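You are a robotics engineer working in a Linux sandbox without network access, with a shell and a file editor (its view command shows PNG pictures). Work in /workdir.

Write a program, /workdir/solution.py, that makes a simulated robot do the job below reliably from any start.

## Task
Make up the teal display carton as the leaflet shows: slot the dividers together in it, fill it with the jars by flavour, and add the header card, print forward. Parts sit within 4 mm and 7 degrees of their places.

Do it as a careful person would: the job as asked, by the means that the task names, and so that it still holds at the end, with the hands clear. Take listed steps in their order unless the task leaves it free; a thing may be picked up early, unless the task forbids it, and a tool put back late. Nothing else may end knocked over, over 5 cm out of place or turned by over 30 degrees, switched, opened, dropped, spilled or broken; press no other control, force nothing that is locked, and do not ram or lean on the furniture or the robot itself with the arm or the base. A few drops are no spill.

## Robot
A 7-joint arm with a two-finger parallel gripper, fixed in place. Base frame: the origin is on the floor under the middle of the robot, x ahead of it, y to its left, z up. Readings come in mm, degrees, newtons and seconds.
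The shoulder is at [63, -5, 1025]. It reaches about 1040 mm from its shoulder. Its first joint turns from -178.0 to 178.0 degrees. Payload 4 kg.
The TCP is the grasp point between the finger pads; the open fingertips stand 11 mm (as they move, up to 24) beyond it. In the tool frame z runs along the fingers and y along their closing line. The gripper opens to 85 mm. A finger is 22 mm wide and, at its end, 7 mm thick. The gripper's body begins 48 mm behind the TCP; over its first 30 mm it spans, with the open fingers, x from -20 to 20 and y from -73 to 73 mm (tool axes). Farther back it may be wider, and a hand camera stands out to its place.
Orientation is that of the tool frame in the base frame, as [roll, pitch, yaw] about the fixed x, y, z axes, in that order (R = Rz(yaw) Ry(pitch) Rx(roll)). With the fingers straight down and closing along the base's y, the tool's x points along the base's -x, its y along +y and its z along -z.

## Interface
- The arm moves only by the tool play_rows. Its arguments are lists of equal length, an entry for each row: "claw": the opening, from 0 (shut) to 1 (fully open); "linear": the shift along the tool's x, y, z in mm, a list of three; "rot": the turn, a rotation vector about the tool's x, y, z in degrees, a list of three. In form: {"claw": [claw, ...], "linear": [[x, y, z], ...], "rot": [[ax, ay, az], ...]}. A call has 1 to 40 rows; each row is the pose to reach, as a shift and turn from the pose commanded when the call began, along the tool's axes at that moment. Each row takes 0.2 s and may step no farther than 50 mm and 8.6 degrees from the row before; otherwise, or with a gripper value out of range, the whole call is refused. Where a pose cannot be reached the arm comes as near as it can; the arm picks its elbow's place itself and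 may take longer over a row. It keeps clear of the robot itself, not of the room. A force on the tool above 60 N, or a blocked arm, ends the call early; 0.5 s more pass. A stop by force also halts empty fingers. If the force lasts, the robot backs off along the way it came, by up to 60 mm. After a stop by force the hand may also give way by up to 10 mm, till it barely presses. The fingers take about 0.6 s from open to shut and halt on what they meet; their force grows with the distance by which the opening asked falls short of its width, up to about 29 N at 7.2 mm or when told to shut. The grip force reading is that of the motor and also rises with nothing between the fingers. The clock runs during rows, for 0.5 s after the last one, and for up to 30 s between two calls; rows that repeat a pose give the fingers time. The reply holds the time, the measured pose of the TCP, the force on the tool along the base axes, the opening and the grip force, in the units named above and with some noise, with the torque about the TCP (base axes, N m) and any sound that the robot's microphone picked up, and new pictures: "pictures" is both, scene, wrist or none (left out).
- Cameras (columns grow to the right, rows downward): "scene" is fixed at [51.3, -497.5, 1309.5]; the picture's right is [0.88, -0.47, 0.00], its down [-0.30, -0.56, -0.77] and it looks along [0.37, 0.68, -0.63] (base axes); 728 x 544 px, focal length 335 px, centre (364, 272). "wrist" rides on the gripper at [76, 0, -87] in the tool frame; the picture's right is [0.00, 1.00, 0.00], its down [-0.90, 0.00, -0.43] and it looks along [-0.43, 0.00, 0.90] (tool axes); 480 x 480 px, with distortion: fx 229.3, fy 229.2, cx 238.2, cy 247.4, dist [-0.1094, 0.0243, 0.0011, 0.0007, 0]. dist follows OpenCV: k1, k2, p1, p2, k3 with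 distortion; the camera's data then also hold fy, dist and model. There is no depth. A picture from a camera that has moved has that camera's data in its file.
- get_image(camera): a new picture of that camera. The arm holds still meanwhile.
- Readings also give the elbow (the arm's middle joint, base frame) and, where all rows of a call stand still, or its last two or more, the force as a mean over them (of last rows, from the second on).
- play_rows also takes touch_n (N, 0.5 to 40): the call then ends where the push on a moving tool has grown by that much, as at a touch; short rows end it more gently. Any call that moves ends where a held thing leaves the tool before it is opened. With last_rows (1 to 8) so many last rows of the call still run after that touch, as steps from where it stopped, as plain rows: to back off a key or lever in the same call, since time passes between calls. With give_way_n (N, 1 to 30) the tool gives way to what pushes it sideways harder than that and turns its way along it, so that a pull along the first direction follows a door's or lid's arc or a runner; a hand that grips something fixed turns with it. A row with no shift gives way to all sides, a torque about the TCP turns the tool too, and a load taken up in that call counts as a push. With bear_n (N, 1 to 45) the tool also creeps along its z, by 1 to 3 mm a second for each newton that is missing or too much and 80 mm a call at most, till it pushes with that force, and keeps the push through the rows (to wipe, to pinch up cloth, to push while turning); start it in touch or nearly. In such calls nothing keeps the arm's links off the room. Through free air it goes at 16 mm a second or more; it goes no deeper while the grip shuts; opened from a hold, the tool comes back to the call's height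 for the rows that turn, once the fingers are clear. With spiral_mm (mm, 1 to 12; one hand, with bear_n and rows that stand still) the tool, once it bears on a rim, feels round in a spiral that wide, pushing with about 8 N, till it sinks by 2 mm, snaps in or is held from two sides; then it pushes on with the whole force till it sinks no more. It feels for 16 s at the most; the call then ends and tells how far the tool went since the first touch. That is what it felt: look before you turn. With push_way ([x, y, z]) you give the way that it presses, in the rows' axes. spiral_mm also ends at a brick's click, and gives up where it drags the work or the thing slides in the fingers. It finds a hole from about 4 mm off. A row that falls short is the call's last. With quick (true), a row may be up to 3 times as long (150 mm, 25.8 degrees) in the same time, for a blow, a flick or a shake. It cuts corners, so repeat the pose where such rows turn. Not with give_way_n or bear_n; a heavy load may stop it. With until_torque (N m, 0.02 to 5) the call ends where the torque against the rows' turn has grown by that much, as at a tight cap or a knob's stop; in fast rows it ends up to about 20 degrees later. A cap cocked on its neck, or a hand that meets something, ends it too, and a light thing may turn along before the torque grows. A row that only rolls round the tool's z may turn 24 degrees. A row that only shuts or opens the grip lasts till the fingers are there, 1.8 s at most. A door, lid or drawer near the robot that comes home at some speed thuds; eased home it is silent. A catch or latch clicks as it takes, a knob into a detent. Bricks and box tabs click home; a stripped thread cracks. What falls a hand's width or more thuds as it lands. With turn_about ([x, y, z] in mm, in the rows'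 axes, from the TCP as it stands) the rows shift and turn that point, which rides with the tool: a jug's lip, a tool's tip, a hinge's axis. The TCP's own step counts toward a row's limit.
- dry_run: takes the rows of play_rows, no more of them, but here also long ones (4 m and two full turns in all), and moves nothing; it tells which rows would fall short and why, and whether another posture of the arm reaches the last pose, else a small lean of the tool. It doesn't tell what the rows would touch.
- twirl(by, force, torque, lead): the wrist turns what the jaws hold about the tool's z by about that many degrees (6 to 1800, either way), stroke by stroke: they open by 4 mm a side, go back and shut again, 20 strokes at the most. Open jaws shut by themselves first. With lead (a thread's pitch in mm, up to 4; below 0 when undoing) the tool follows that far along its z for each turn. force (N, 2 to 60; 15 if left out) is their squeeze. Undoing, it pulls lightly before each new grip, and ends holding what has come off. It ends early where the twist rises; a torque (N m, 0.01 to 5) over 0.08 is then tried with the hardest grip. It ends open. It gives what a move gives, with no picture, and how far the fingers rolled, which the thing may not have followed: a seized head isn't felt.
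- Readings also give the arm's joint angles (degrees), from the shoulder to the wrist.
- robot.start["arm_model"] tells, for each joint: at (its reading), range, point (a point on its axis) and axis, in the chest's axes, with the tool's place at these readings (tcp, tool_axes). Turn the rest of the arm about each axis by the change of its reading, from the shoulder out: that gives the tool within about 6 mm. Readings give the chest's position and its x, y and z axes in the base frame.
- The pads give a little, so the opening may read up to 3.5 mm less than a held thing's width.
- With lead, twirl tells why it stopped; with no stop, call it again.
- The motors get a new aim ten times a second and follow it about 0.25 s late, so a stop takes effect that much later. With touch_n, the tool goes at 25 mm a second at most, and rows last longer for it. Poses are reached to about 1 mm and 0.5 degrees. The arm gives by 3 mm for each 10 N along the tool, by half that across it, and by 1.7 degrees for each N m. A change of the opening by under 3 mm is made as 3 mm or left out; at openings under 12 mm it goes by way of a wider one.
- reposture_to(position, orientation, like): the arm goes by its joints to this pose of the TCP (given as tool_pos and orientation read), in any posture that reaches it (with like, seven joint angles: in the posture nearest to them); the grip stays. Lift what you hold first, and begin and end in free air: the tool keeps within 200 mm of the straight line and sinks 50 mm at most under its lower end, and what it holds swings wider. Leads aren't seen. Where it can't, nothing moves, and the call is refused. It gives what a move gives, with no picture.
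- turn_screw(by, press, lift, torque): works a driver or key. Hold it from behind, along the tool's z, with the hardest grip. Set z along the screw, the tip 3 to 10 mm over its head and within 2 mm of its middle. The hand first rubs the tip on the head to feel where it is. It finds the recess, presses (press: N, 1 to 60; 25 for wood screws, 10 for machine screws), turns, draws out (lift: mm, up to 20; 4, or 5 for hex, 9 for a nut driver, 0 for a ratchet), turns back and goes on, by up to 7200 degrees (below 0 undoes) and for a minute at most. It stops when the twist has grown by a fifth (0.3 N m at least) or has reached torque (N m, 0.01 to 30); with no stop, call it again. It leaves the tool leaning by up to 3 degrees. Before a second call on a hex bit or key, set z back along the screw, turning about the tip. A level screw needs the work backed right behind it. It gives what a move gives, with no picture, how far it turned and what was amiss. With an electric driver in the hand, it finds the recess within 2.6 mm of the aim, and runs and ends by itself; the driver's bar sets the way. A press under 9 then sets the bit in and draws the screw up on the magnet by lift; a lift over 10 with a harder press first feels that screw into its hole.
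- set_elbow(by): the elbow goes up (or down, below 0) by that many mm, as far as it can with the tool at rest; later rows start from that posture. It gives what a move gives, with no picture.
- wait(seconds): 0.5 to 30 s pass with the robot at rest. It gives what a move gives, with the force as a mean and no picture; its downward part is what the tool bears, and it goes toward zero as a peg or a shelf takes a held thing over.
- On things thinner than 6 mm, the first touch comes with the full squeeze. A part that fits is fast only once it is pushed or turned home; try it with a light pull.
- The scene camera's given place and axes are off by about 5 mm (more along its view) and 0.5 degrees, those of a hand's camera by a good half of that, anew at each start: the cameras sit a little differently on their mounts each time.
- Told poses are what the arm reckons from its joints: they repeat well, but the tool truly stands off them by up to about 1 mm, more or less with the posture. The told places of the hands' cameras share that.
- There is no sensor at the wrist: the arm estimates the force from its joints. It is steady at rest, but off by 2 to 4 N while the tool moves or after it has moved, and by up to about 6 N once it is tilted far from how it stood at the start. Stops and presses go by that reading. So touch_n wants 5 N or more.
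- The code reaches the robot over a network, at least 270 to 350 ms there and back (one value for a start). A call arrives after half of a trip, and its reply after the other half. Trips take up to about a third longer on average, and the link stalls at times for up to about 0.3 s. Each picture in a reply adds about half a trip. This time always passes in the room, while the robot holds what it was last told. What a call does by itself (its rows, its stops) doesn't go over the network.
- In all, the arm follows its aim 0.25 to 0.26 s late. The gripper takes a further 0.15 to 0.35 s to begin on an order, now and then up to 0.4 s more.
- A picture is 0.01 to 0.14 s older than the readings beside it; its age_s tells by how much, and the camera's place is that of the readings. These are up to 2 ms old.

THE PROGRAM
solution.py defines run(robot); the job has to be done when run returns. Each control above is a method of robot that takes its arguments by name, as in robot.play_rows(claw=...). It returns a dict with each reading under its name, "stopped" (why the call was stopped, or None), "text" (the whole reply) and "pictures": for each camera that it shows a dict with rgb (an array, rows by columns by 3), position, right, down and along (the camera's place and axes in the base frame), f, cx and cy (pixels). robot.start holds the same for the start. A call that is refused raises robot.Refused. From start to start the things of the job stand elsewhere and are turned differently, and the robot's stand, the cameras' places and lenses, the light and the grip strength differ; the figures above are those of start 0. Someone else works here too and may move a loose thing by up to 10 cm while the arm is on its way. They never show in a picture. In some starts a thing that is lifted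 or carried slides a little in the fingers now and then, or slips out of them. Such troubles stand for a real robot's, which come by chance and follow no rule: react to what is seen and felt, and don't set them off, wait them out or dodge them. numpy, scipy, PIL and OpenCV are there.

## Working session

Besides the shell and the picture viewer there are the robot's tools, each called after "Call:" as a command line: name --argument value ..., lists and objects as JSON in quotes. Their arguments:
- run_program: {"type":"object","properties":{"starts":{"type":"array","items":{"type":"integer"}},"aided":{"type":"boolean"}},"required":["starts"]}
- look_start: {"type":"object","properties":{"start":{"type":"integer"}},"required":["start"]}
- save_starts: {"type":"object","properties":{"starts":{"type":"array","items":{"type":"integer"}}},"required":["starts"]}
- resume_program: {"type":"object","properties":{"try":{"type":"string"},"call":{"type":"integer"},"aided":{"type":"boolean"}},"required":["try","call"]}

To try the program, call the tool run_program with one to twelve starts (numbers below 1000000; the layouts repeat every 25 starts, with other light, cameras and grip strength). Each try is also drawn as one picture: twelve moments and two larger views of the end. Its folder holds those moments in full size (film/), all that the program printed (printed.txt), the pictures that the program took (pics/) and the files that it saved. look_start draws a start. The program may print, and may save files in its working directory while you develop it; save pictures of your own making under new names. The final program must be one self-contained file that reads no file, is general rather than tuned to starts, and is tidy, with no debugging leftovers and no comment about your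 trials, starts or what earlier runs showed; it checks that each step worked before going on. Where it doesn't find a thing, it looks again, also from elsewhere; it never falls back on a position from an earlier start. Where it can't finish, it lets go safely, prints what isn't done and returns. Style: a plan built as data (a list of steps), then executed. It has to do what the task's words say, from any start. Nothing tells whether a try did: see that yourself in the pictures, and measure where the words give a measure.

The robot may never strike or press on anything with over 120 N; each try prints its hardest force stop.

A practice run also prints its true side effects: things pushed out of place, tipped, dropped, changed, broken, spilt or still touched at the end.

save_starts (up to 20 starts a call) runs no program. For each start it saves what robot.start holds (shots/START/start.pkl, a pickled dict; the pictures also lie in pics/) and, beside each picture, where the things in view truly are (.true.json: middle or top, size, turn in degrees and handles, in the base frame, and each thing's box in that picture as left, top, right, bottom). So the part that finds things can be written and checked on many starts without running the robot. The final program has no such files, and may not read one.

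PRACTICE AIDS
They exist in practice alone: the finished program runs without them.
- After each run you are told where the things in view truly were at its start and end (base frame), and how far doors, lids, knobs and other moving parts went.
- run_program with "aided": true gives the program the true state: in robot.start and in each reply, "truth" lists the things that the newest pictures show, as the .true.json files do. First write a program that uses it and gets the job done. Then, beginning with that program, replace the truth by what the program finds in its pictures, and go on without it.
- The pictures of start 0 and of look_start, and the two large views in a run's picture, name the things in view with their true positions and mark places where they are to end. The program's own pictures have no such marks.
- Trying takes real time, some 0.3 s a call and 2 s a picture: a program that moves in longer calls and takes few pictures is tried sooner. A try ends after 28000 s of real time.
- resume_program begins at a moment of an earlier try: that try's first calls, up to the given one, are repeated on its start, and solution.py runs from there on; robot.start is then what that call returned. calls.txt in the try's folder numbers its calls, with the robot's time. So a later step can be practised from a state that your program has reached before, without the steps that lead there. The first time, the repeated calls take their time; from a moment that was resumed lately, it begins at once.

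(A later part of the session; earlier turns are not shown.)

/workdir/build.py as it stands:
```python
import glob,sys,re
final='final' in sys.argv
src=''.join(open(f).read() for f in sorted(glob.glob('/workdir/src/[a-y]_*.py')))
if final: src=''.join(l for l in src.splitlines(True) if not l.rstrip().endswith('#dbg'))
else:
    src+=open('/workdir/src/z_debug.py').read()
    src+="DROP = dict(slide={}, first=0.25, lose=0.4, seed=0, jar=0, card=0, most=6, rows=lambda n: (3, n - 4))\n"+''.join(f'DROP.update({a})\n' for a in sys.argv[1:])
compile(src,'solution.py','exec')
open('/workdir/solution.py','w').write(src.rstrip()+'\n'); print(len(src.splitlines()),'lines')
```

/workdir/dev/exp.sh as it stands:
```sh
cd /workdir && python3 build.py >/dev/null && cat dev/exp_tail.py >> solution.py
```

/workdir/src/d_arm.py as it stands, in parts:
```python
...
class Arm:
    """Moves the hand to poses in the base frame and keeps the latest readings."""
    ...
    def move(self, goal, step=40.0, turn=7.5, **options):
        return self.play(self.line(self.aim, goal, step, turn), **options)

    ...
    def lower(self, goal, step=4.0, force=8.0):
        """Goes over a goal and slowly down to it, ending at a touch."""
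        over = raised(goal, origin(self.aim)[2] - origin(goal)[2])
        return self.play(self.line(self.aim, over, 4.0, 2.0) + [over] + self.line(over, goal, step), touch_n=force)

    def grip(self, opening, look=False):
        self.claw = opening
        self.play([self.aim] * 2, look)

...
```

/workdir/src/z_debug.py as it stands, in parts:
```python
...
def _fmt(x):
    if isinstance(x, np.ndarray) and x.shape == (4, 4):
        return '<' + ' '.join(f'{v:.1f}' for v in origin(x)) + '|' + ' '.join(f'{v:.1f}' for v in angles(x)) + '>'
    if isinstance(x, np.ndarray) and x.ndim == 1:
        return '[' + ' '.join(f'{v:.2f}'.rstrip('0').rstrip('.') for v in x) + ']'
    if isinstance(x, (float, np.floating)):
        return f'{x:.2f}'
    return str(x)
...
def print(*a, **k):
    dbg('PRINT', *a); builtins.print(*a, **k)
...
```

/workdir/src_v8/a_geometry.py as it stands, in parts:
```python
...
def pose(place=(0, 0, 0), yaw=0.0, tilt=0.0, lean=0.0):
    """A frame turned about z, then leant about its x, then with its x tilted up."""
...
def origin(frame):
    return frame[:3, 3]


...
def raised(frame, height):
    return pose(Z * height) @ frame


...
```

View /workdir/dev/m.png

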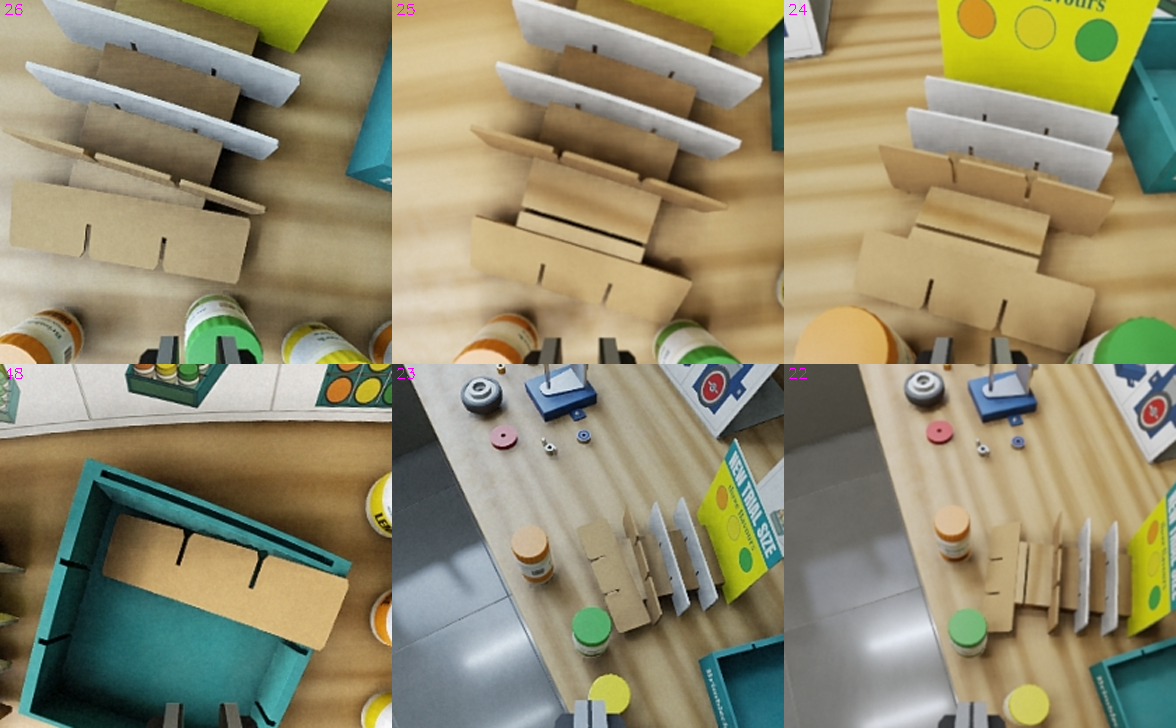

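```bash
cd /workdir && cat > dev/exp_tail.py <<'EOF'

def run(robot):
    arm = Arm(robot); arm.claw = 66.0
    def state(tag):
        t = arm.reply.get('truth') or []
        c = [x for x in t if 'brown' in x['name'] and x['centre'][2] != 771]
        builtins.print(tag, _fmt(arm.hand), 'F', _fmt(np.array(arm.reply['wrist_force'])), 'op', arm.opening, arm.reply['gripper_force'], [(x['centre'], x['size'], x['yaw'], x.get('tilt')) for x in c], (arm.reply['stopped'] or '')[:60], arm.reply.get('sound'))
    card = pose((742, 47, 763.5), 39)
    hand = card @ pose((-68, 2, 0), 0, 40) @ pose(Z * 8)
    arm.move(raised(hand, 90), step=10, look=True); state('over')
    arm.lower(hand); state('down')
    for w in (56, 52.3, 49.3):
        arm.grip(w, look=True); state(w)
    arm.move(raised(arm.aim, 60), step=10, look=True); state('up')
    arm.move(raised(arm.aim, 100), step=10, look=True); state('up')
    arm.move(pose(origin(arm.aim), 39, 0), step=10, look=True); state('turned')
    arm.move(raised(hand, 60), step=10, look=True); state('back')
    arm.lower(hand); arm.grip(66.0); arm.move(raised(arm.aim, 100), step=10, look=True); state('end')
EOF
sh dev/exp.sh
```

```text
(no output)
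```

Call:
resume_program --try "042_start318" --call 19 --aided true

```text
start 318: the program ran to its end; ended at 102 s after 13 calls; force stops 0; side effects: none; picture: runs/046_start318/film.png
truly, at the start (base frame, mm): display carton middle [634.0, -240.0, 767.0], turned -147.0 degrees; brown divider strip middle [743.0, 46.0, 771.0], turned -149.0 degrees; white divider strip middle [786.0, -24.0, 771.0], turned -149.0 degrees; brown divider strip middle [765.0, 11.0, 771.0], turned -149.0 degrees; white divider strip middle [807.0, -59.0, 771.0], turned -149.0 degrees; header card middle [828.0, -92.0, 821.0], turned -149.0 degrees; orange trial jar middle [721.0, 159.0, 782.0], turned -55.0 degrees; orange trial jar middle [512.0, -63.0, 782.0], turned -56.0 degrees; orange trial jar middle [461.0, -291.0, 782.0], turned 153.0 degrees; lemon trial jar middle [565.0, -1.0, 782.0], turned -62.0 degrees; lemon trial jar middle [357.0, -261.0, 782.0], turned -43.0 degrees; lemon trial jar middle [492.0, -380.0, 782.0], turned -39.0 degrees; guava trial jar middle [639.0, 46.0, 782.0], turned 28.0 degrees; guava trial jar middle [448.0, -119.0, 782.0], turned 9.0 degrees; guava trial jar middle [414.0, -219.0, 782.0], turned -49.0 degrees; slotted block middle [787.0, -26.0, 751.0], turned -149.0 degrees
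truly, at the end (base frame, mm): display carton middle [634.0, -240.0, 767.0], turned -147.0 degrees; brown divider strip middle [741.0, 44.0, 763.0], turned -140.0 degrees; white divider strip middle [787.0, -27.0, 771.0], turned -147.0 degrees; brown divider strip middle [764.0, 8.0, 771.0], turned -147.0 degrees; white divider strip middle [809.0, -61.0, 771.0], turned -147.0 degrees; header card middle [829.0, -92.0, 821.0], turned -147.0 degrees; orange trial jar middle [721.0, 159.0, 782.0], turned -55.0 degrees; orange trial jar middle [512.0, -63.0, 782.0], turned -56.0 degrees; orange trial jar middle [461.0, -291.0, 782.0], turned 153.0 degrees; lemon trial jar middle [565.0, -1.0, 782.0], turned -62.0 degrees; lemon trial jar middle [357.0, -261.0, 782.0], turned -43.0 degrees; lemon trial jar middle [492.0, -380.0, 782.0], turned -39.0 degrees; guava trial jar middle [632.0, 53.0, 782.0], turned 26.0 degrees; guava trial jar middle [448.0, -119.0, 782.0], turned 9.0 degrees; guava trial jar middle [414.0, -219.0, 782.0], turned -49.0 degrees; slotted block middle [789.0, -29.0, 751.0], turned -147.0 degrees
over <684.1 2.8 859.5|38.7 39.9 -0.1> F [0.1 2.2 -1.8] op 66.0 0.1 [([742.0, 47.0, 763.0], [178.0, 3.0, 50.0], -141.0, 90)]  None
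down <684.8 1.9 838.4|38.8 40.2 0.2> F [-0.4 0.8 -0.8] op 66.3 0.1 [([742.0, 47.0, 763.0], [178.0, 3.0, 50.0], -141.0, 90)] stopped in row 11: the force on the tool changed by as much  None
56 <683.9 2.8 839.9|38.8 40.3 0.2> F [-0.6 0.5 -0.1] op 56.4 0.7 [([742.0, 47.0, 763.0], [178.0, 3.0, 50.0], -141.0, 90)]  None
52.3 <684.6 3.0 840.2|38.8 40.2 -0.1> F [-0.6 0.7 1.1] op 52.8 0.7 [([742.0, 47.0, 763.0], [178.0, 3.0, 50.0], -141.0, 90)]  None
49.3 <684.7 2.6 840.3|38.8 40.3 0.0> F [-0.9 0.8 -0.1] op 49.9 0.3 [([742.0, 47.0, 763.0], [178.0, 3.0, 50.0], -141.0, 90)]  None
up <683.7 2.7 898.4|38.8 40.2 -0.1> F [0 1.6 -3.2] op 49.7 0.1 [([742.0, 47.0, 763.0], [178.0, 3.0, 50.0], -141.0, 90)]  None
up <684.4 3.4 997.9|38.8 40.2 -0.2> F [0 1.3 -3.3] op 49.7 0.0 [([742.0, 47.0, 763.0], [178.0, 3.0, 50.0], -141.0, 90)]  None
turned <684.8 2.9 998.2|39.1 -0.2 0.3> F [0.7 0.5 -0.8] op 49.7 0.0 [([742.0, 47.0, 763.0], [178.0, 3.0, 50.0], -141.0, 90)]  None
back <683.4 2.7 829.4|39.3 39.7 -0.2> F [-0.9 1.5 -1.6] op 49.7 0.2 [([742.0, 47.0, 763.0], [178.0, 3.0, 50.0], -141.0, 90)]  None
end <683.3 2.5 915.3|39.3 39.7 -0.2> F [-0.4 1.6 -2] op 66.8 0.1 [([741.0, 44.0, 763.0], [178.0, 3.0, 50.0], -140.0, 90)]  None
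```

```bash
cd /workdir && python3 - <<'EOF'
s=open('dev/exp_tail.py').read()
s=s.replace("pose((-68, 2, 0), 0, 40) @ pose(Z * 8)","pose((66, 0, 0), 0, 0) @ pose(Z * 8)").replace("arm.claw = 66.0","arm.claw = 62.0").replace("arm.grip(66.0)","arm.grip(62.0)")
s=s.replace("pose(origin(arm.aim), 39, 0), step=10, look=True); state('turned')","pose(origin(arm.aim), 39, 40), step=10, look=True); state('turned')")
open('dev/exp_tail.py','w').write(s)
EOF
sh dev/exp.sh
```

```text
(no output)
```

Call:
resume_program --try "042_start318" --call 19 --aided true

```text
start 318: the program ran to its end; ended at 93 s after 13 calls; force stops 0; side effects: none; picture: runs/047_start318/film.png
truly, at the start (base frame, mm): display carton middle [634.0, -240.0, 767.0], turned -147.0 degrees; brown divider strip middle [743.0, 46.0, 771.0], turned -149.0 degrees; white divider strip middle [786.0, -24.0, 771.0], turned -149.0 degrees; brown divider strip middle [765.0, 11.0, 771.0], turned -149.0 degrees; white divider strip middle [807.0, -59.0, 771.0], turned -149.0 degrees; header card middle [828.0, -92.0, 821.0], turned -149.0 degrees; orange trial jar middle [721.0, 159.0, 782.0], turned -55.0 degrees; orange trial jar middle [512.0, -63.0, 782.0], turned -56.0 degrees; orange trial jar middle [461.0, -291.0, 782.0], turned 153.0 degrees; lemon trial jar middle [565.0, -1.0, 782.0], turned -62.0 degrees; lemon trial jar middle [357.0, -261.0, 782.0], turned -43.0 degrees; lemon trial jar middle [492.0, -380.0, 782.0], turned -39.0 degrees; guava trial jar middle [639.0, 46.0, 782.0], turned 28.0 degrees; guava trial jar middle [448.0, -119.0, 782.0], turned 9.0 degrees; guava trial jar middle [414.0, -219.0, 782.0], turned -49.0 degrees; slotted block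 middle [787.0, -26.0, 751.0], turned -149.0 degrees
truly, at the end (base frame, mm): display carton middle [634.0, -240.0, 767.0], turned -147.0 degrees; brown divider strip middle [742.0, 47.0, 763.0], turned -141.0 degrees; white divider strip middle [786.0, -24.0, 771.0], turned -149.0 degrees; brown divider strip middle [765.0, 11.0, 771.0], turned -149.0 degrees; white divider strip middle [807.0, -59.0, 771.0], turned -149.0 degrees; header card middle [828.0, -92.0, 821.0], turned -149.0 degrees; orange trial jar middle [721.0, 159.0, 782.0], turned -55.0 degrees; orange trial jar middle [512.0, -63.0, 782.0], turned -56.0 degrees; orange trial jar middle [461.0, -291.0, 782.0], turned 153.0 degrees; lemon trial jar middle [565.0, -1.0, 782.0], turned -62.0 degrees; lemon trial jar middle [357.0, -261.0, 782.0], turned -43.0 degrees; lemon trial jar middle [492.0, -380.0, 782.0], turned -39.0 degrees; guava trial jar middle [639.0, 46.0, 782.0], turned 28.0 degrees; guava trial jar middle [448.0, -119.0, 782.0], turned 9.0 degrees; guava trial jar middle [414.0, -219.0, 782.0], turned -49.0 degrees; slotted block middle [787.0, -26.0, 751.0], turned -149.0 degrees
over <776.3 72.1 868.6|37.4 0.2 -0.1> F [-0.1 -0.9 -1.1] op 61.9 0.0 [([742.0, 47.0, 763.0], [178.0, 3.0, 50.0], -141.0, 90)]  None
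down <777.6 74.3 869.4|37.9 0.6 -0.3> F [0.7 0.2 -0.6] op 61.9 0.1 [([742.0, 47.0, 763.0], [178.0, 3.0, 50.0], -141.0, 90)]  None
56 <777.6 74.1 869.3|37.9 0.6 -0.3> F [1.2 0.2 -1] op 55.9 0.0 [([742.0, 47.0, 763.0], [178.0, 3.0, 50.0], -141.0, 90)]  None
52.3 <777.6 74.1 869.3|37.9 0.6 -0.3> F [1.1 0.1 -0.8] op 52.0 0.0 [([742.0, 47.0, 763.0], [178.0, 3.0, 50.0], -141.0, 90)]  None
49.3 <777.6 74.1 869.3|37.9 0.6 -0.3> F [1.1 0.1 -1] op 49.1 0.0 [([742.0, 47.0, 763.0], [178.0, 3.0, 50.0], -141.0, 90)]  None
up <775.1 74.7 888.7|37.9 0.7 -0.5> F [0.5 0 -0.8] op 49.1 0.1 [([742.0, 47.0, 763.0], [178.0, 3.0, 50.0], -141.0, 90)]  None
up <773.4 74.4 907.6|37.8 1.2 -0.9> F [0.6 0.4 -0.8] op 49.1 0.1 [([742.0, 47.0, 763.0], [178.0, 3.0, 50.0], -141.0, 90)]  None
turned <773.1 74.2 907.6|39.1 40.0 0.3> F [-0.6 1.4 -2.1] op 49.1 0.1 [([742.0, 47.0, 763.0], [178.0, 3.0, 50.0], -141.0, 90)]  None
back <790.8 88.5 836.3|39.0 2.4 -0.1> F [0.1 -1.3 0.2] op 49.1 0.1 [([742.0, 47.0, 763.0], [178.0, 3.0, 50.0], -141.0, 90)]  None
end <787.7 87.5 855.5|39.0 2.2 -0.5> F [0.9 -0.7 -0.4] op 61.9 0.1 [([742.0, 47.0, 763.0], [178.0, 3.0, 50.0], -141.0, 90)]  None
```

```bash
cd /workdir && sed -i 's/pose((66, 0, 0), 0, 0)/pose((-66, 0, 0), 0, 0)/' dev/exp_tail.py && sh dev/exp.sh
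```

```text
(no output)
```

Call:
resume_program --try "042_start318" --call 19 --aided true

```text
start 318: the program ran to its end; ended at 101 s after 13 calls; force stops 0; side effects: none; picture: runs/048_start318/film.png
truly, at the start (base frame, mm): display carton middle [634.0, -240.0, 767.0], turned -147.0 degrees; brown divider strip middle [743.0, 46.0, 771.0], turned -149.0 degrees; white divider strip middle [786.0, -24.0, 771.0], turned -149.0 degrees; brown divider strip middle [765.0, 11.0, 771.0], turned -149.0 degrees; white divider strip middle [807.0, -59.0, 771.0], turned -149.0 degrees; header card middle [828.0, -92.0, 821.0], turned -149.0 degrees; orange trial jar middle [721.0, 159.0, 782.0], turned -55.0 degrees; orange trial jar middle [512.0, -63.0, 782.0], turned -56.0 degrees; orange trial jar middle [461.0, -291.0, 782.0], turned 153.0 degrees; lemon trial jar middle [565.0, -1.0, 782.0], turned -62.0 degrees; lemon trial jar middle [357.0, -261.0, 782.0], turned -43.0 degrees; lemon trial jar middle [492.0, -380.0, 782.0], turned -39.0 degrees; guava trial jar middle [639.0, 46.0, 782.0], turned 28.0 degrees; guava trial jar middle [448.0, -119.0, 782.0], turned 9.0 degrees; guava trial jar middle [414.0, -219.0, 782.0], turned -49.0 degrees; slotted block middle [787.0, -26.0, 751.0], turned -149.0 degrees
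truly, at the end (base frame, mm): display carton middle [634.0, -240.0, 767.0], turned -147.0 degrees; brown divider strip middle [742.0, 47.0, 763.0], turned -141.0 degrees; white divider strip middle [786.0, -24.0, 771.0], turned -149.0 degrees; brown divider strip middle [765.0, 12.0, 771.0], turned -149.0 degrees; white divider strip middle [807.0, -59.0, 771.0], turned -149.0 degrees; header card middle [828.0, -92.0, 821.0], turned -149.0 degrees; orange trial jar middle [721.0, 159.0, 782.0], turned -55.0 degrees; orange trial jar middle [512.0, -63.0, 782.0], turned -56.0 degrees; orange trial jar middle [461.0, -291.0, 782.0], turned 153.0 degrees; lemon trial jar middle [565.0, -1.0, 782.0], turned -62.0 degrees; lemon trial jar middle [357.0, -261.0, 782.0], turned -43.0 degrees; lemon trial jar middle [492.0, -380.0, 782.0], turned -39.0 degrees; guava trial jar middle [637.0, 48.0, 782.0], turned 29.0 degrees; guava trial jar middle [448.0, -119.0, 782.0], turned 9.0 degrees; guava trial jar middle [414.0, -219.0, 782.0], turned -49.0 degrees; slotted block middle [788.0, -26.0, 751.0], turned -149.0 degrees
over <690.8 5.5 861.5|39.0 -0.1 0.1> F [-0.3 -0.9 0.2] op 61.9 0.1 [([742.0, 47.0, 763.0], [178.0, 3.0, 50.0], -141.0, 90)]  None
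down <691.8 5.0 836.0|39.0 0.1 0.3> F [0.4 -0.2 -1.1] op 61.9 0.1 [([742.0, 47.0, 763.0], [178.0, 3.0, 50.0], -141.0, 90)] stopped in row 12: the force on the tool changed by as much  None
56 <690.7 5.8 836.1|39.0 0.1 0.2> F [-0.5 0.2 -1.1] op 55.9 0.1 [([742.0, 47.0, 763.0], [178.0, 3.0, 50.0], -141.0, 90)]  None
52.3 <690.7 5.8 836.0|39.0 0.1 0.2> F [-0.4 0.3 -1] op 52.0 0.0 [([742.0, 47.0, 763.0], [178.0, 3.0, 50.0], -141.0, 90)]  None
49.3 <690.7 5.8 836.0|39.0 0.1 0.2> F [-0.5 0.3 -1] op 49.1 0.2 [([742.0, 47.0, 763.0], [178.0, 3.0, 50.0], -141.0, 90)]  None
up <691.1 5.8 895.5|39.0 0.1 0.2> F [0.7 0.2 -0.8] op 49.1 0.1 [([742.0, 47.0, 763.0], [178.0, 3.0, 50.0], -141.0, 90)]  None
up <691.0 6.6 995.7|39.0 0.1 0.2> F [1.3 -0.2 -1] op 49.1 0.2 [([742.0, 47.0, 763.0], [178.0, 3.0, 50.0], -141.0, 90)]  None
turned <690.7 6.4 996.1|38.9 39.9 -0.1> F [-0.2 1.4 -1.8] op 49.1 0.1 [([742.0, 47.0, 763.0], [178.0, 3.0, 50.0], -141.0, 90)]  None
back <689.9 5.6 831.5|39.1 -0.1 -0.4> F [-0.3 -0.4 -0.1] op 49.1 0.0 [([742.0, 47.0, 763.0], [178.0, 3.0, 50.0], -141.0, 90)]  None
end <690.9 4.2 914.3|39.0 0.1 -0.1> F [-1.1 -0.6 -1] op 62.4 0.0 [([742.0, 47.0, 763.0], [178.0, 3.0, 50.0], -141.0, 90)]  None
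```

```bash
cd /workdir; ls; wc -l src/*; cat build.py; grep -n "last_held" src/*.py
```

```text
build.py
dev
pics
runs
shots
solution.py
src
src_v1
src_v2
src_v3
src_v4
src_v5
src_v6
src_v7
src_v8
start0
   121 src/a_geometry.py
   148 src/b_things.py
   564 src/c_vision.py
   188 src/d_arm.py
   183 src/e_planning.py
   280 src/f_looking.py
   507 src/g_packing.py
    97 src/z_debug.py
  2088 total
import glob,sys,re
final='final' in sys.argv
src=''.join(open(f).read() for f in sorted(glob.glob('/workdir/src/[a-y]_*.py')))
if final: src=''.join(l for l in src.splitlines(True) if not l.rstrip().endswith('#dbg'))
else:
    src+=open('/workdir/src/z_debug.py').read()
    src+="DROP = dict(slide={}, first=0.25, lose=0.4, seed=0, jar=0, card=0, most=6, rows=lambda n: (3, n - 4))\n"+''.join(f'DROP.update({a})\n' for a in sys.argv[1:])
compile(src,'solution.py','exec')
open('/workdir/solution.py','w').write(src.rstrip()+'\n'); print(len(src.splitlines()),'lines')
src/f_looking.py:16:        self.last_held = None       # its frame when it was last felt there
src/f_looking.py:53:        self.last_held = arm.hand @ self.held.seat
src/g_packing.py:305:        kind, held = self.taken.kind, inverse(holder @ seat) @ self.last_held
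src/g_packing.py:317:        if goal and gap(self.last_held, bench.carton)[0] < gap(self.last_held, bench.block)[0]:
src/g_packing.py:324:            seat = min(bench.empty_slots(), key=lambda slot: gap(self.last_held, bench.block @ slot)[0])
```

```bash
cd /workdir; cat src/f_looking.py
```

```text
# ------------------------------------------------------------------ looking

# Wide views, as: turn from the carton's azimuth, distance short of the carton, tilt of the hand.
LOOKOUTS = ((0, 170, 35), (30, 170, 35), (-3, 290, 4), (-22, 170, 35), (-30, 300, 6),
            (25, 260, 8), (42, 110, 35), (18, 60, 40), (-14, 60, 35))
# Close views of the carton, as: turn of the hand from its azimuth, slant of the line of sight.
CARTON_VIEWS = ((70, 18), (70, -12), (0, -8), (-70, -12), (-70, 18))


class Scout:
    """Takes the hand about the bench and keeps track of the things on it."""

    def __init__(self, robot):
        self.robot, self.arm, self.bench = robot, Arm(robot), Bench()
        self.held = None            # the part in the fingers, with its frame in the hand's
        self.last_held = None       # its frame when it was last felt there
        self.sag = SAG              # how much lower than that it may hang
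        self.cast = 0.0             # how far the light shifts the hues of the lids
        self.drift = np.zeros(3)    # how far the work has shifted the carton
        self.aside = 0.0            # by how much views are turned, so that each attempt at a step sees things anew

    def route(self, goal):
        arm = self.arm
        points = [hand_points(max(arm.opening, arm.claw))]
        if self.held:
            points += [outline(self.held), outline(self.held) - self.sag * arm.aim[2, :3]]
        return plan_route(arm, goal, np.vstack(points), self.bench, 30 if self.held else 42)

    def withdraw(self):
        """Takes the empty hand high up and the arm back to its ready posture."""
        arm = self.arm
        high = arm.within_reach(raised(arm.aim, max(self.bench.table + 330 - origin(arm.aim)[2], 0)))
        if not any(arm.play(self.route(high)) for _ in range(2)):
            raise Setback("the hand did not get clear of the bench")
        arm.face(arm.azimuth(origin(arm.aim)))

    def travel(self, goal, look=False):
        arm = self.arm
        if not self.held and arm.contorted():
            self.withdraw()
        elif not self.held:
            arm.raise_elbow()
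        arrived = arm.play(self.route(goal), look)
        self.check_hold()
        if not arrived:
            raise Setback("the hand did not get where it should")
        return arm.view

    def check_hold(self):
        arm = self.arm
        if not self.held:
            return
        self.last_held = arm.hand @ self.held.seat
        if arm.opening < max(self.held.size[1] - 10, 1.0) or "left the tool" in str(arm.reply["stopped"]):
            name, self.held = self.held.name, None
            raise Setback(f"the {name} has slipped out of the fingers")

    def in_the_way(self, without=None):
        """The solids that may hide something from the hand's camera."""
        tall = [solid for solid in self.bench.parts(without) if solid.size[2] > CARTON[2]]
        return tall + ([self.held.solid(self.arm.hand)] if self.held else [])

    def lookout(self, near, turn, short, tilt):
        arm = self.arm
        azimuth, distance = arm.azimuth(near) + turn - self.aside / 3, np.linalg.norm((near - arm.shoulder)[:2])
        place = arm.shoulder * (1, 1, 0) + heading(azimuth) * max(distance - short, 320) + Z * (self.bench.table + 350)
        return self.travel(arm.within_reach(pose(place, azimuth + self.aside, tilt)), look=True)

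    def inspect(self, target, yaws, slants, distance):
        """A close view of a target from the easiest of the given directions; earlier ones are preferred."""
        arm, solids, points = self.arm, self.bench.solids(), hand_points(self.arm.claw)
        hands = [arm.within_reach(arm.viewpoint(target, yaw + self.aside, slant, distance + more))
                 for more in (0, 40, 90) for slant in slants for yaw in yaws]
        costs = [arm.strain(hand) + crowding(clearance(apply(hand, points), solids), 8) + 4 * k / len(hands)
                 for k, hand in enumerate(hands)]
        return self.travel(hands[int(np.argmin(costs))], look=True)

    def spot_carton(self):
        """Roughly where the carton is, from the fixed camera or else from a look round."""
        near = spot_carton(View(self.robot.get_image(camera="scene")["pictures"]["scene"]))
        for azimuth in (0, -50, -100, 50, 100, 150):
            if near is None:
                self.arm.face(azimuth)
                near = spot_carton(self.lookout(self.arm.shoulder + heading(azimuth) * 600, 0, 170, 35))
        if near is None:
            raise Setback("the carton is not in sight")
        return near

    def note_carton(self, view, near):
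        """Finds the carton in a view, turned as nearly as it can be as before.  Tells whether it did."""
        bench = self.bench
        found = search_carton(view, near * (1, 1, 0), bench.table)
        rise, least = (5.0, 0.3) if bench.carton is None else (0.01, 0.5)
        if found is not None and bench.carton is not None:
            found = found @ pose(yaw=90 * round((yaw_of(bench.carton) - yaw_of(found)) / 90))
        fit = max((fit_carton(view, guess, [part.solid(guess) for part in bench.contents if part.size[2] > CARTON[2]], rise=rise)
                   for guess in (bench.carton, found) if guess is not None), default=Fit(0))
        dbg('note_carton', fit.frame, fit.share)  #dbg
        if fit.share > least:
            bench.carton = fit.frame
        return fit.share > least

    def relocate_carton(self, near):
        """Finds the carton in a wide view, which it returns."""
        for lookout in LOOKOUTS:
            if self.note_carton(self.lookout(near, *lookout), near):
                return self.arm.view
        raise Setback("the carton is not in sight")

    def measure_carton(self):
        """Finds the empty carton and its front, and how the hand's camera sits on its mount."""
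        arm, bench = self.arm, self.bench
        near = self.spot_carton() if bench.carton is None else origin(bench.carton)
        arm.face(arm.azimuth(near))
        arm.claw = 0.0
        views = [self.relocate_carton(near)]
        rim = apply(bench.carton, Z * CARTON[2])
        for turn, slant in CARTON_VIEWS:
            hand = arm.viewpoint(rim, arm.azimuth(rim) + turn + self.aside, slant, 255)
            views.append(self.travel(arm.within_reach(hand), look=True))
        turned = [calibrate(views, bench.carton @ pose(yaw=yaw))[1] for yaw in range(0, 360, 90)]
        *_, (_, _, rival), (correction, carton, agreed) = sorted((calibrate(views, frame) for frame in turned),
                                                                 key=lambda found: found[2].mean())
        dbg('calibrated', origin(correction), turn_of(correction), carton, rival.mean(), agreed)  #dbg
        if (agreed - rival).mean() < 0.06 or agreed[1:].min() < 0.5:
            raise Setback("the views of the carton disagree")
        arm.correction, bench.carton = correction, carton

    def note_block(self, views):
        """Finds the block where it was, or else anywhere near the carton.  Tells whether it did."""
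        bench, fits = self.bench, [Fit(0)]
        yaws = np.arange(0, 360, 3) if bench.block is None else yaw_of(bench.block) + np.arange(-60, 61, 3)
        for guess in (bench.block, *search_block(views, origin(bench.carton), bench.table, bench.stock, yaws)):
            if guess is not None:
                nearest_first = sorted(views, key=lambda view: np.linalg.norm(view.eye - origin(guess)))
                block, _, agreed = fit_block(nearest_first, guess, bench.stock, [])
                fits.append(Fit(agreed.mean(), block))
        dbg('note_block', max(fits).frame, *[fit.share for fit in fits])  #dbg
        if max(fits).share > 0.4:
            bench.block = max(fits).frame
        return max(fits).share > 0.4

    def side_views(self, target, slants):
        """Close views of a target from its left and from its right."""
        turns = np.array([70, 45, 20])
        return [self.inspect(target, self.arm.azimuth(target) + side * turns, slants, 240) for side in (1, -1)]

    def loose_lids(self, views):
        """The lids that the views show, but for those of the packed jars."""
        bench = self.bench
        filled = [part.solid(bench.carton) for part in bench.contents if part.kind in COLUMNS]
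        return [lid for lid in search_lids(views, origin(bench.carton), 600, bench.table + JAR[2])
                if lid.score > 0.43 and lid.coloured and clearance(lid.place[None], filled) > 0]

    def note_jars(self, lids):
        """Notes the upright jars that are still to be packed.  Returns the lids whose flavours may be mixed up."""
        bench = self.bench
        bench.jars, bench.strays = [], []
        matches = match_lids(lids, bench.missing())
        dbg('note_jars', len(lids), *[f'{f[0]} {l.place[:2].round()} {l.score:.2f} {l.hue:.0f}+{l.doubt:.0f}' for l, f in matches])  #dbg
        for lid, flavour in matches:
            jar = Part(flavour, pose(lid.place - Z * JAR[2]))
            (bench.strays if bench.on_carton(jar) else bench.jars).append(jar)
        if len(matches) > len(ROWS):
            self.cast = np.median([lid.hue - LID_HUES[flavour] for lid, flavour in matches if flavour != "guava"])
        unclear = {lid: flavour for lid, flavour in matches if lid.unclear}
        return list(unclear) if len({*unclear.values(), *bench.missing()}) > 1 else []

    def note_strays(self, views):
        """Searches the views for the missing jars in any attitude."""
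        bench = self.bench
        for flavour in bench.missing():
            fit = JarSearch(views, LID_HUES[flavour] + self.cast).best(origin(bench.carton), 520, bench.table, bench.solids())
            dbg('note_strays', flavour, fit.share, fit.frame @ pose(Z * 42))  #dbg
            if fit.share > (0.4 if len(views) < len(LOOKOUTS) else 0.3):
                bench.strays.append(Part(flavour, fit.frame))

    def survey(self):
        """Looks over the bench, from one place after another, until all the things are found."""
        bench = self.bench
        self.arm.claw = 0.0
        views, block_seen = [self.relocate_carton(origin(bench.carton))], not bench.stock
        for lookout in LOOKOUTS[1:]:
            views.append(self.lookout(origin(bench.carton), *lookout))
            if len(views) >= 3:
                block_seen = block_seen or self.note_block(views)
                lids = self.loose_lids(views)
                if (unclear := self.note_jars(lids)) and block_seen:
                    self.note_jars([Lid(views + self.side_views(lid.place, (36, 28)), lid.place, lid.score)
                                    if lid in unclear else lid for lid in lids])
                if len(views) >= 5:
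                    self.note_strays(views)
                if block_seen and not bench.missing():
                    bench.spots = bench.spots or [jar.seat for jar in bench.jars]
                    return
        raise Setback("some jars are not in sight" if block_seen else "the cards are not in sight")

    def sight_stray(self, jar):
        """Brings a stray jar's frame up to date from two close views."""
        self.arm.claw = 0.0
        search = JarSearch(self.side_views(jar.middle, (20, 8)), LID_HUES[jar.kind] + self.cast)
        fit = search.best(jar.middle, 40, self.bench.table, self.bench.solids(jar))
        dbg('sight_stray', fit.share, fit.frame @ pose(Z * 42))  #dbg
        if fit.share < 0.42:
            raise Setback(f"the fallen {jar.name} is not where it was")
        jar.seat = fit.frame

    def carton_near(self, expected):
        """The best fit of the carton in the latest picture, at or near a frame."""
        view, solids = self.arm.view, self.in_the_way()
        fits = [fit_carton(view, expected @ pose(shift), solids) for shift in (0 * X, 7 * X, -7 * X, 7 * Y, -7 * Y)]
        return max(fits + [fit_carton(view, expected, solids, (2.5, 2))], key=lambda fit: fit.share - gap(fit.frame, expected)[0] / 100)

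    def sight_carton(self, pushed=0 * X):
        """The carton's frame, brought up to date from the latest picture.  It is expected where it was pushed."""
        bench, expected = self.bench, pose(pushed) @ self.bench.carton
        fit = self.carton_near(expected)
        dbg('sight_carton', fit.frame, 'moved', inverse(expected) @ fit.frame, fit.share)  #dbg
        if fit.share < (0.35 if gap(fit.frame, expected)[0] < 2.5 else 0.5):
            raise Setback("the carton is not where it was")
        self.drift += origin(fit.frame) - origin(bench.carton)
        bench.carton = fit.frame
        return fit.frame

    def sight_block(self, views, card):
        """Brings the block and its cards up to date from close views of one of them."""
        bench = self.bench
        block, seats, agreed = fit_block(views, bench.block, bench.stock, replace(bench, block=None).solids())
        dbg('sight_block', block, 'moved', inverse(bench.block) @ block, agreed, np.array([s[0, 3] for s in seats]), np.array([angles(s)[2] for s in seats]))  #dbg
        if agreed.mean() < 0.45 or agreed[bench.stock.index(card)] < 0.3:
            raise Setback(f"the {card.name} is not where it was")
        bench.block = block
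        for part, seat, share in zip(bench.stock, seats, agreed):
            if share > 0.45:
                part.seat = seat

    def sight_divider(self):
        """Brings the line of the held divider up to date from the latest picture.  Tells whether that shows it."""
        fit = fit_card(self.arm.view, self.held.solid(self.arm.hand))
        if fit.share > 0.7:
            self.held.seat = self.held.seat @ fit.frame
        return fit.share > 0.5

    def lid_shift(self, view, jar, holder):
        """How far a close view shows a standing jar's lid from where it should be; None if it is not there."""
        top = apply(holder @ jar.seat, Z * JAR[2])
        lids = [lid for lid in search_lids([view], top, 60, top[2])
                if np.linalg.norm(lid.place - top) < 10 and (lid.misfit(jar.kind) < 1 or not lid.coloured)]
        seen, agreed = fit_lid(view, lids[0].place) if lids else (top, 0.0)
        dbg('lid_shift', jar.kind, seen - top, agreed, *[f'{l.score:.2f} {l.hue:.0f}+{l.doubt:.0f}' for l in lids[:1]])  #dbg
        return (seen - top) * (1, 1, 0) if agreed > 0.5 else None

    def shown_packed(self, part):
        """Whether the latest picture shows a part in its place in the carton."""
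        view, carton = self.arm.view, self.bench.carton
        if part.kind in COLUMNS:
            shift = self.lid_shift(view, part, carton)
            return shift is not None and np.linalg.norm(shift) < 5
        if part.kind == "header":
            dbg('print_share', print_share(view, carton @ part.seat))  #dbg
            return print_share(view, carton @ part.seat) > 0.2
        return fit_card(view, part.solid(carton), self.in_the_way()).share > 0.4

    def not_packed(self, parts):
        """Those of the parts that no view from above, of up to three, shows in their places in the carton."""
        arm, bench = self.arm, self.bench
        arm.claw = 0.0
        middle = apply(bench.carton, Z * CARTON[2])
        for turns, slants in (((0, 45, -45), (0, -8)), ((80, 55), (-4, 6)), ((-80, -55), (6, -4))):
            if parts and self.note_carton(self.inspect(middle, arm.azimuth(middle) + np.array(turns), slants, 280), middle):
                parts = [part for part in parts if not self.shown_packed(part)]
        return parts

    def check_display(self):
        """Checks the jars and the header; the dividers, checked as they went in, are hidden between the jars."""
        amiss = self.not_packed([part for part in self.bench.contents if part.size[2] > CARTON[2]])
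        if amiss:
            raise Setback("not seen in its place: " + ", ".join(part.name for part in amiss))
```

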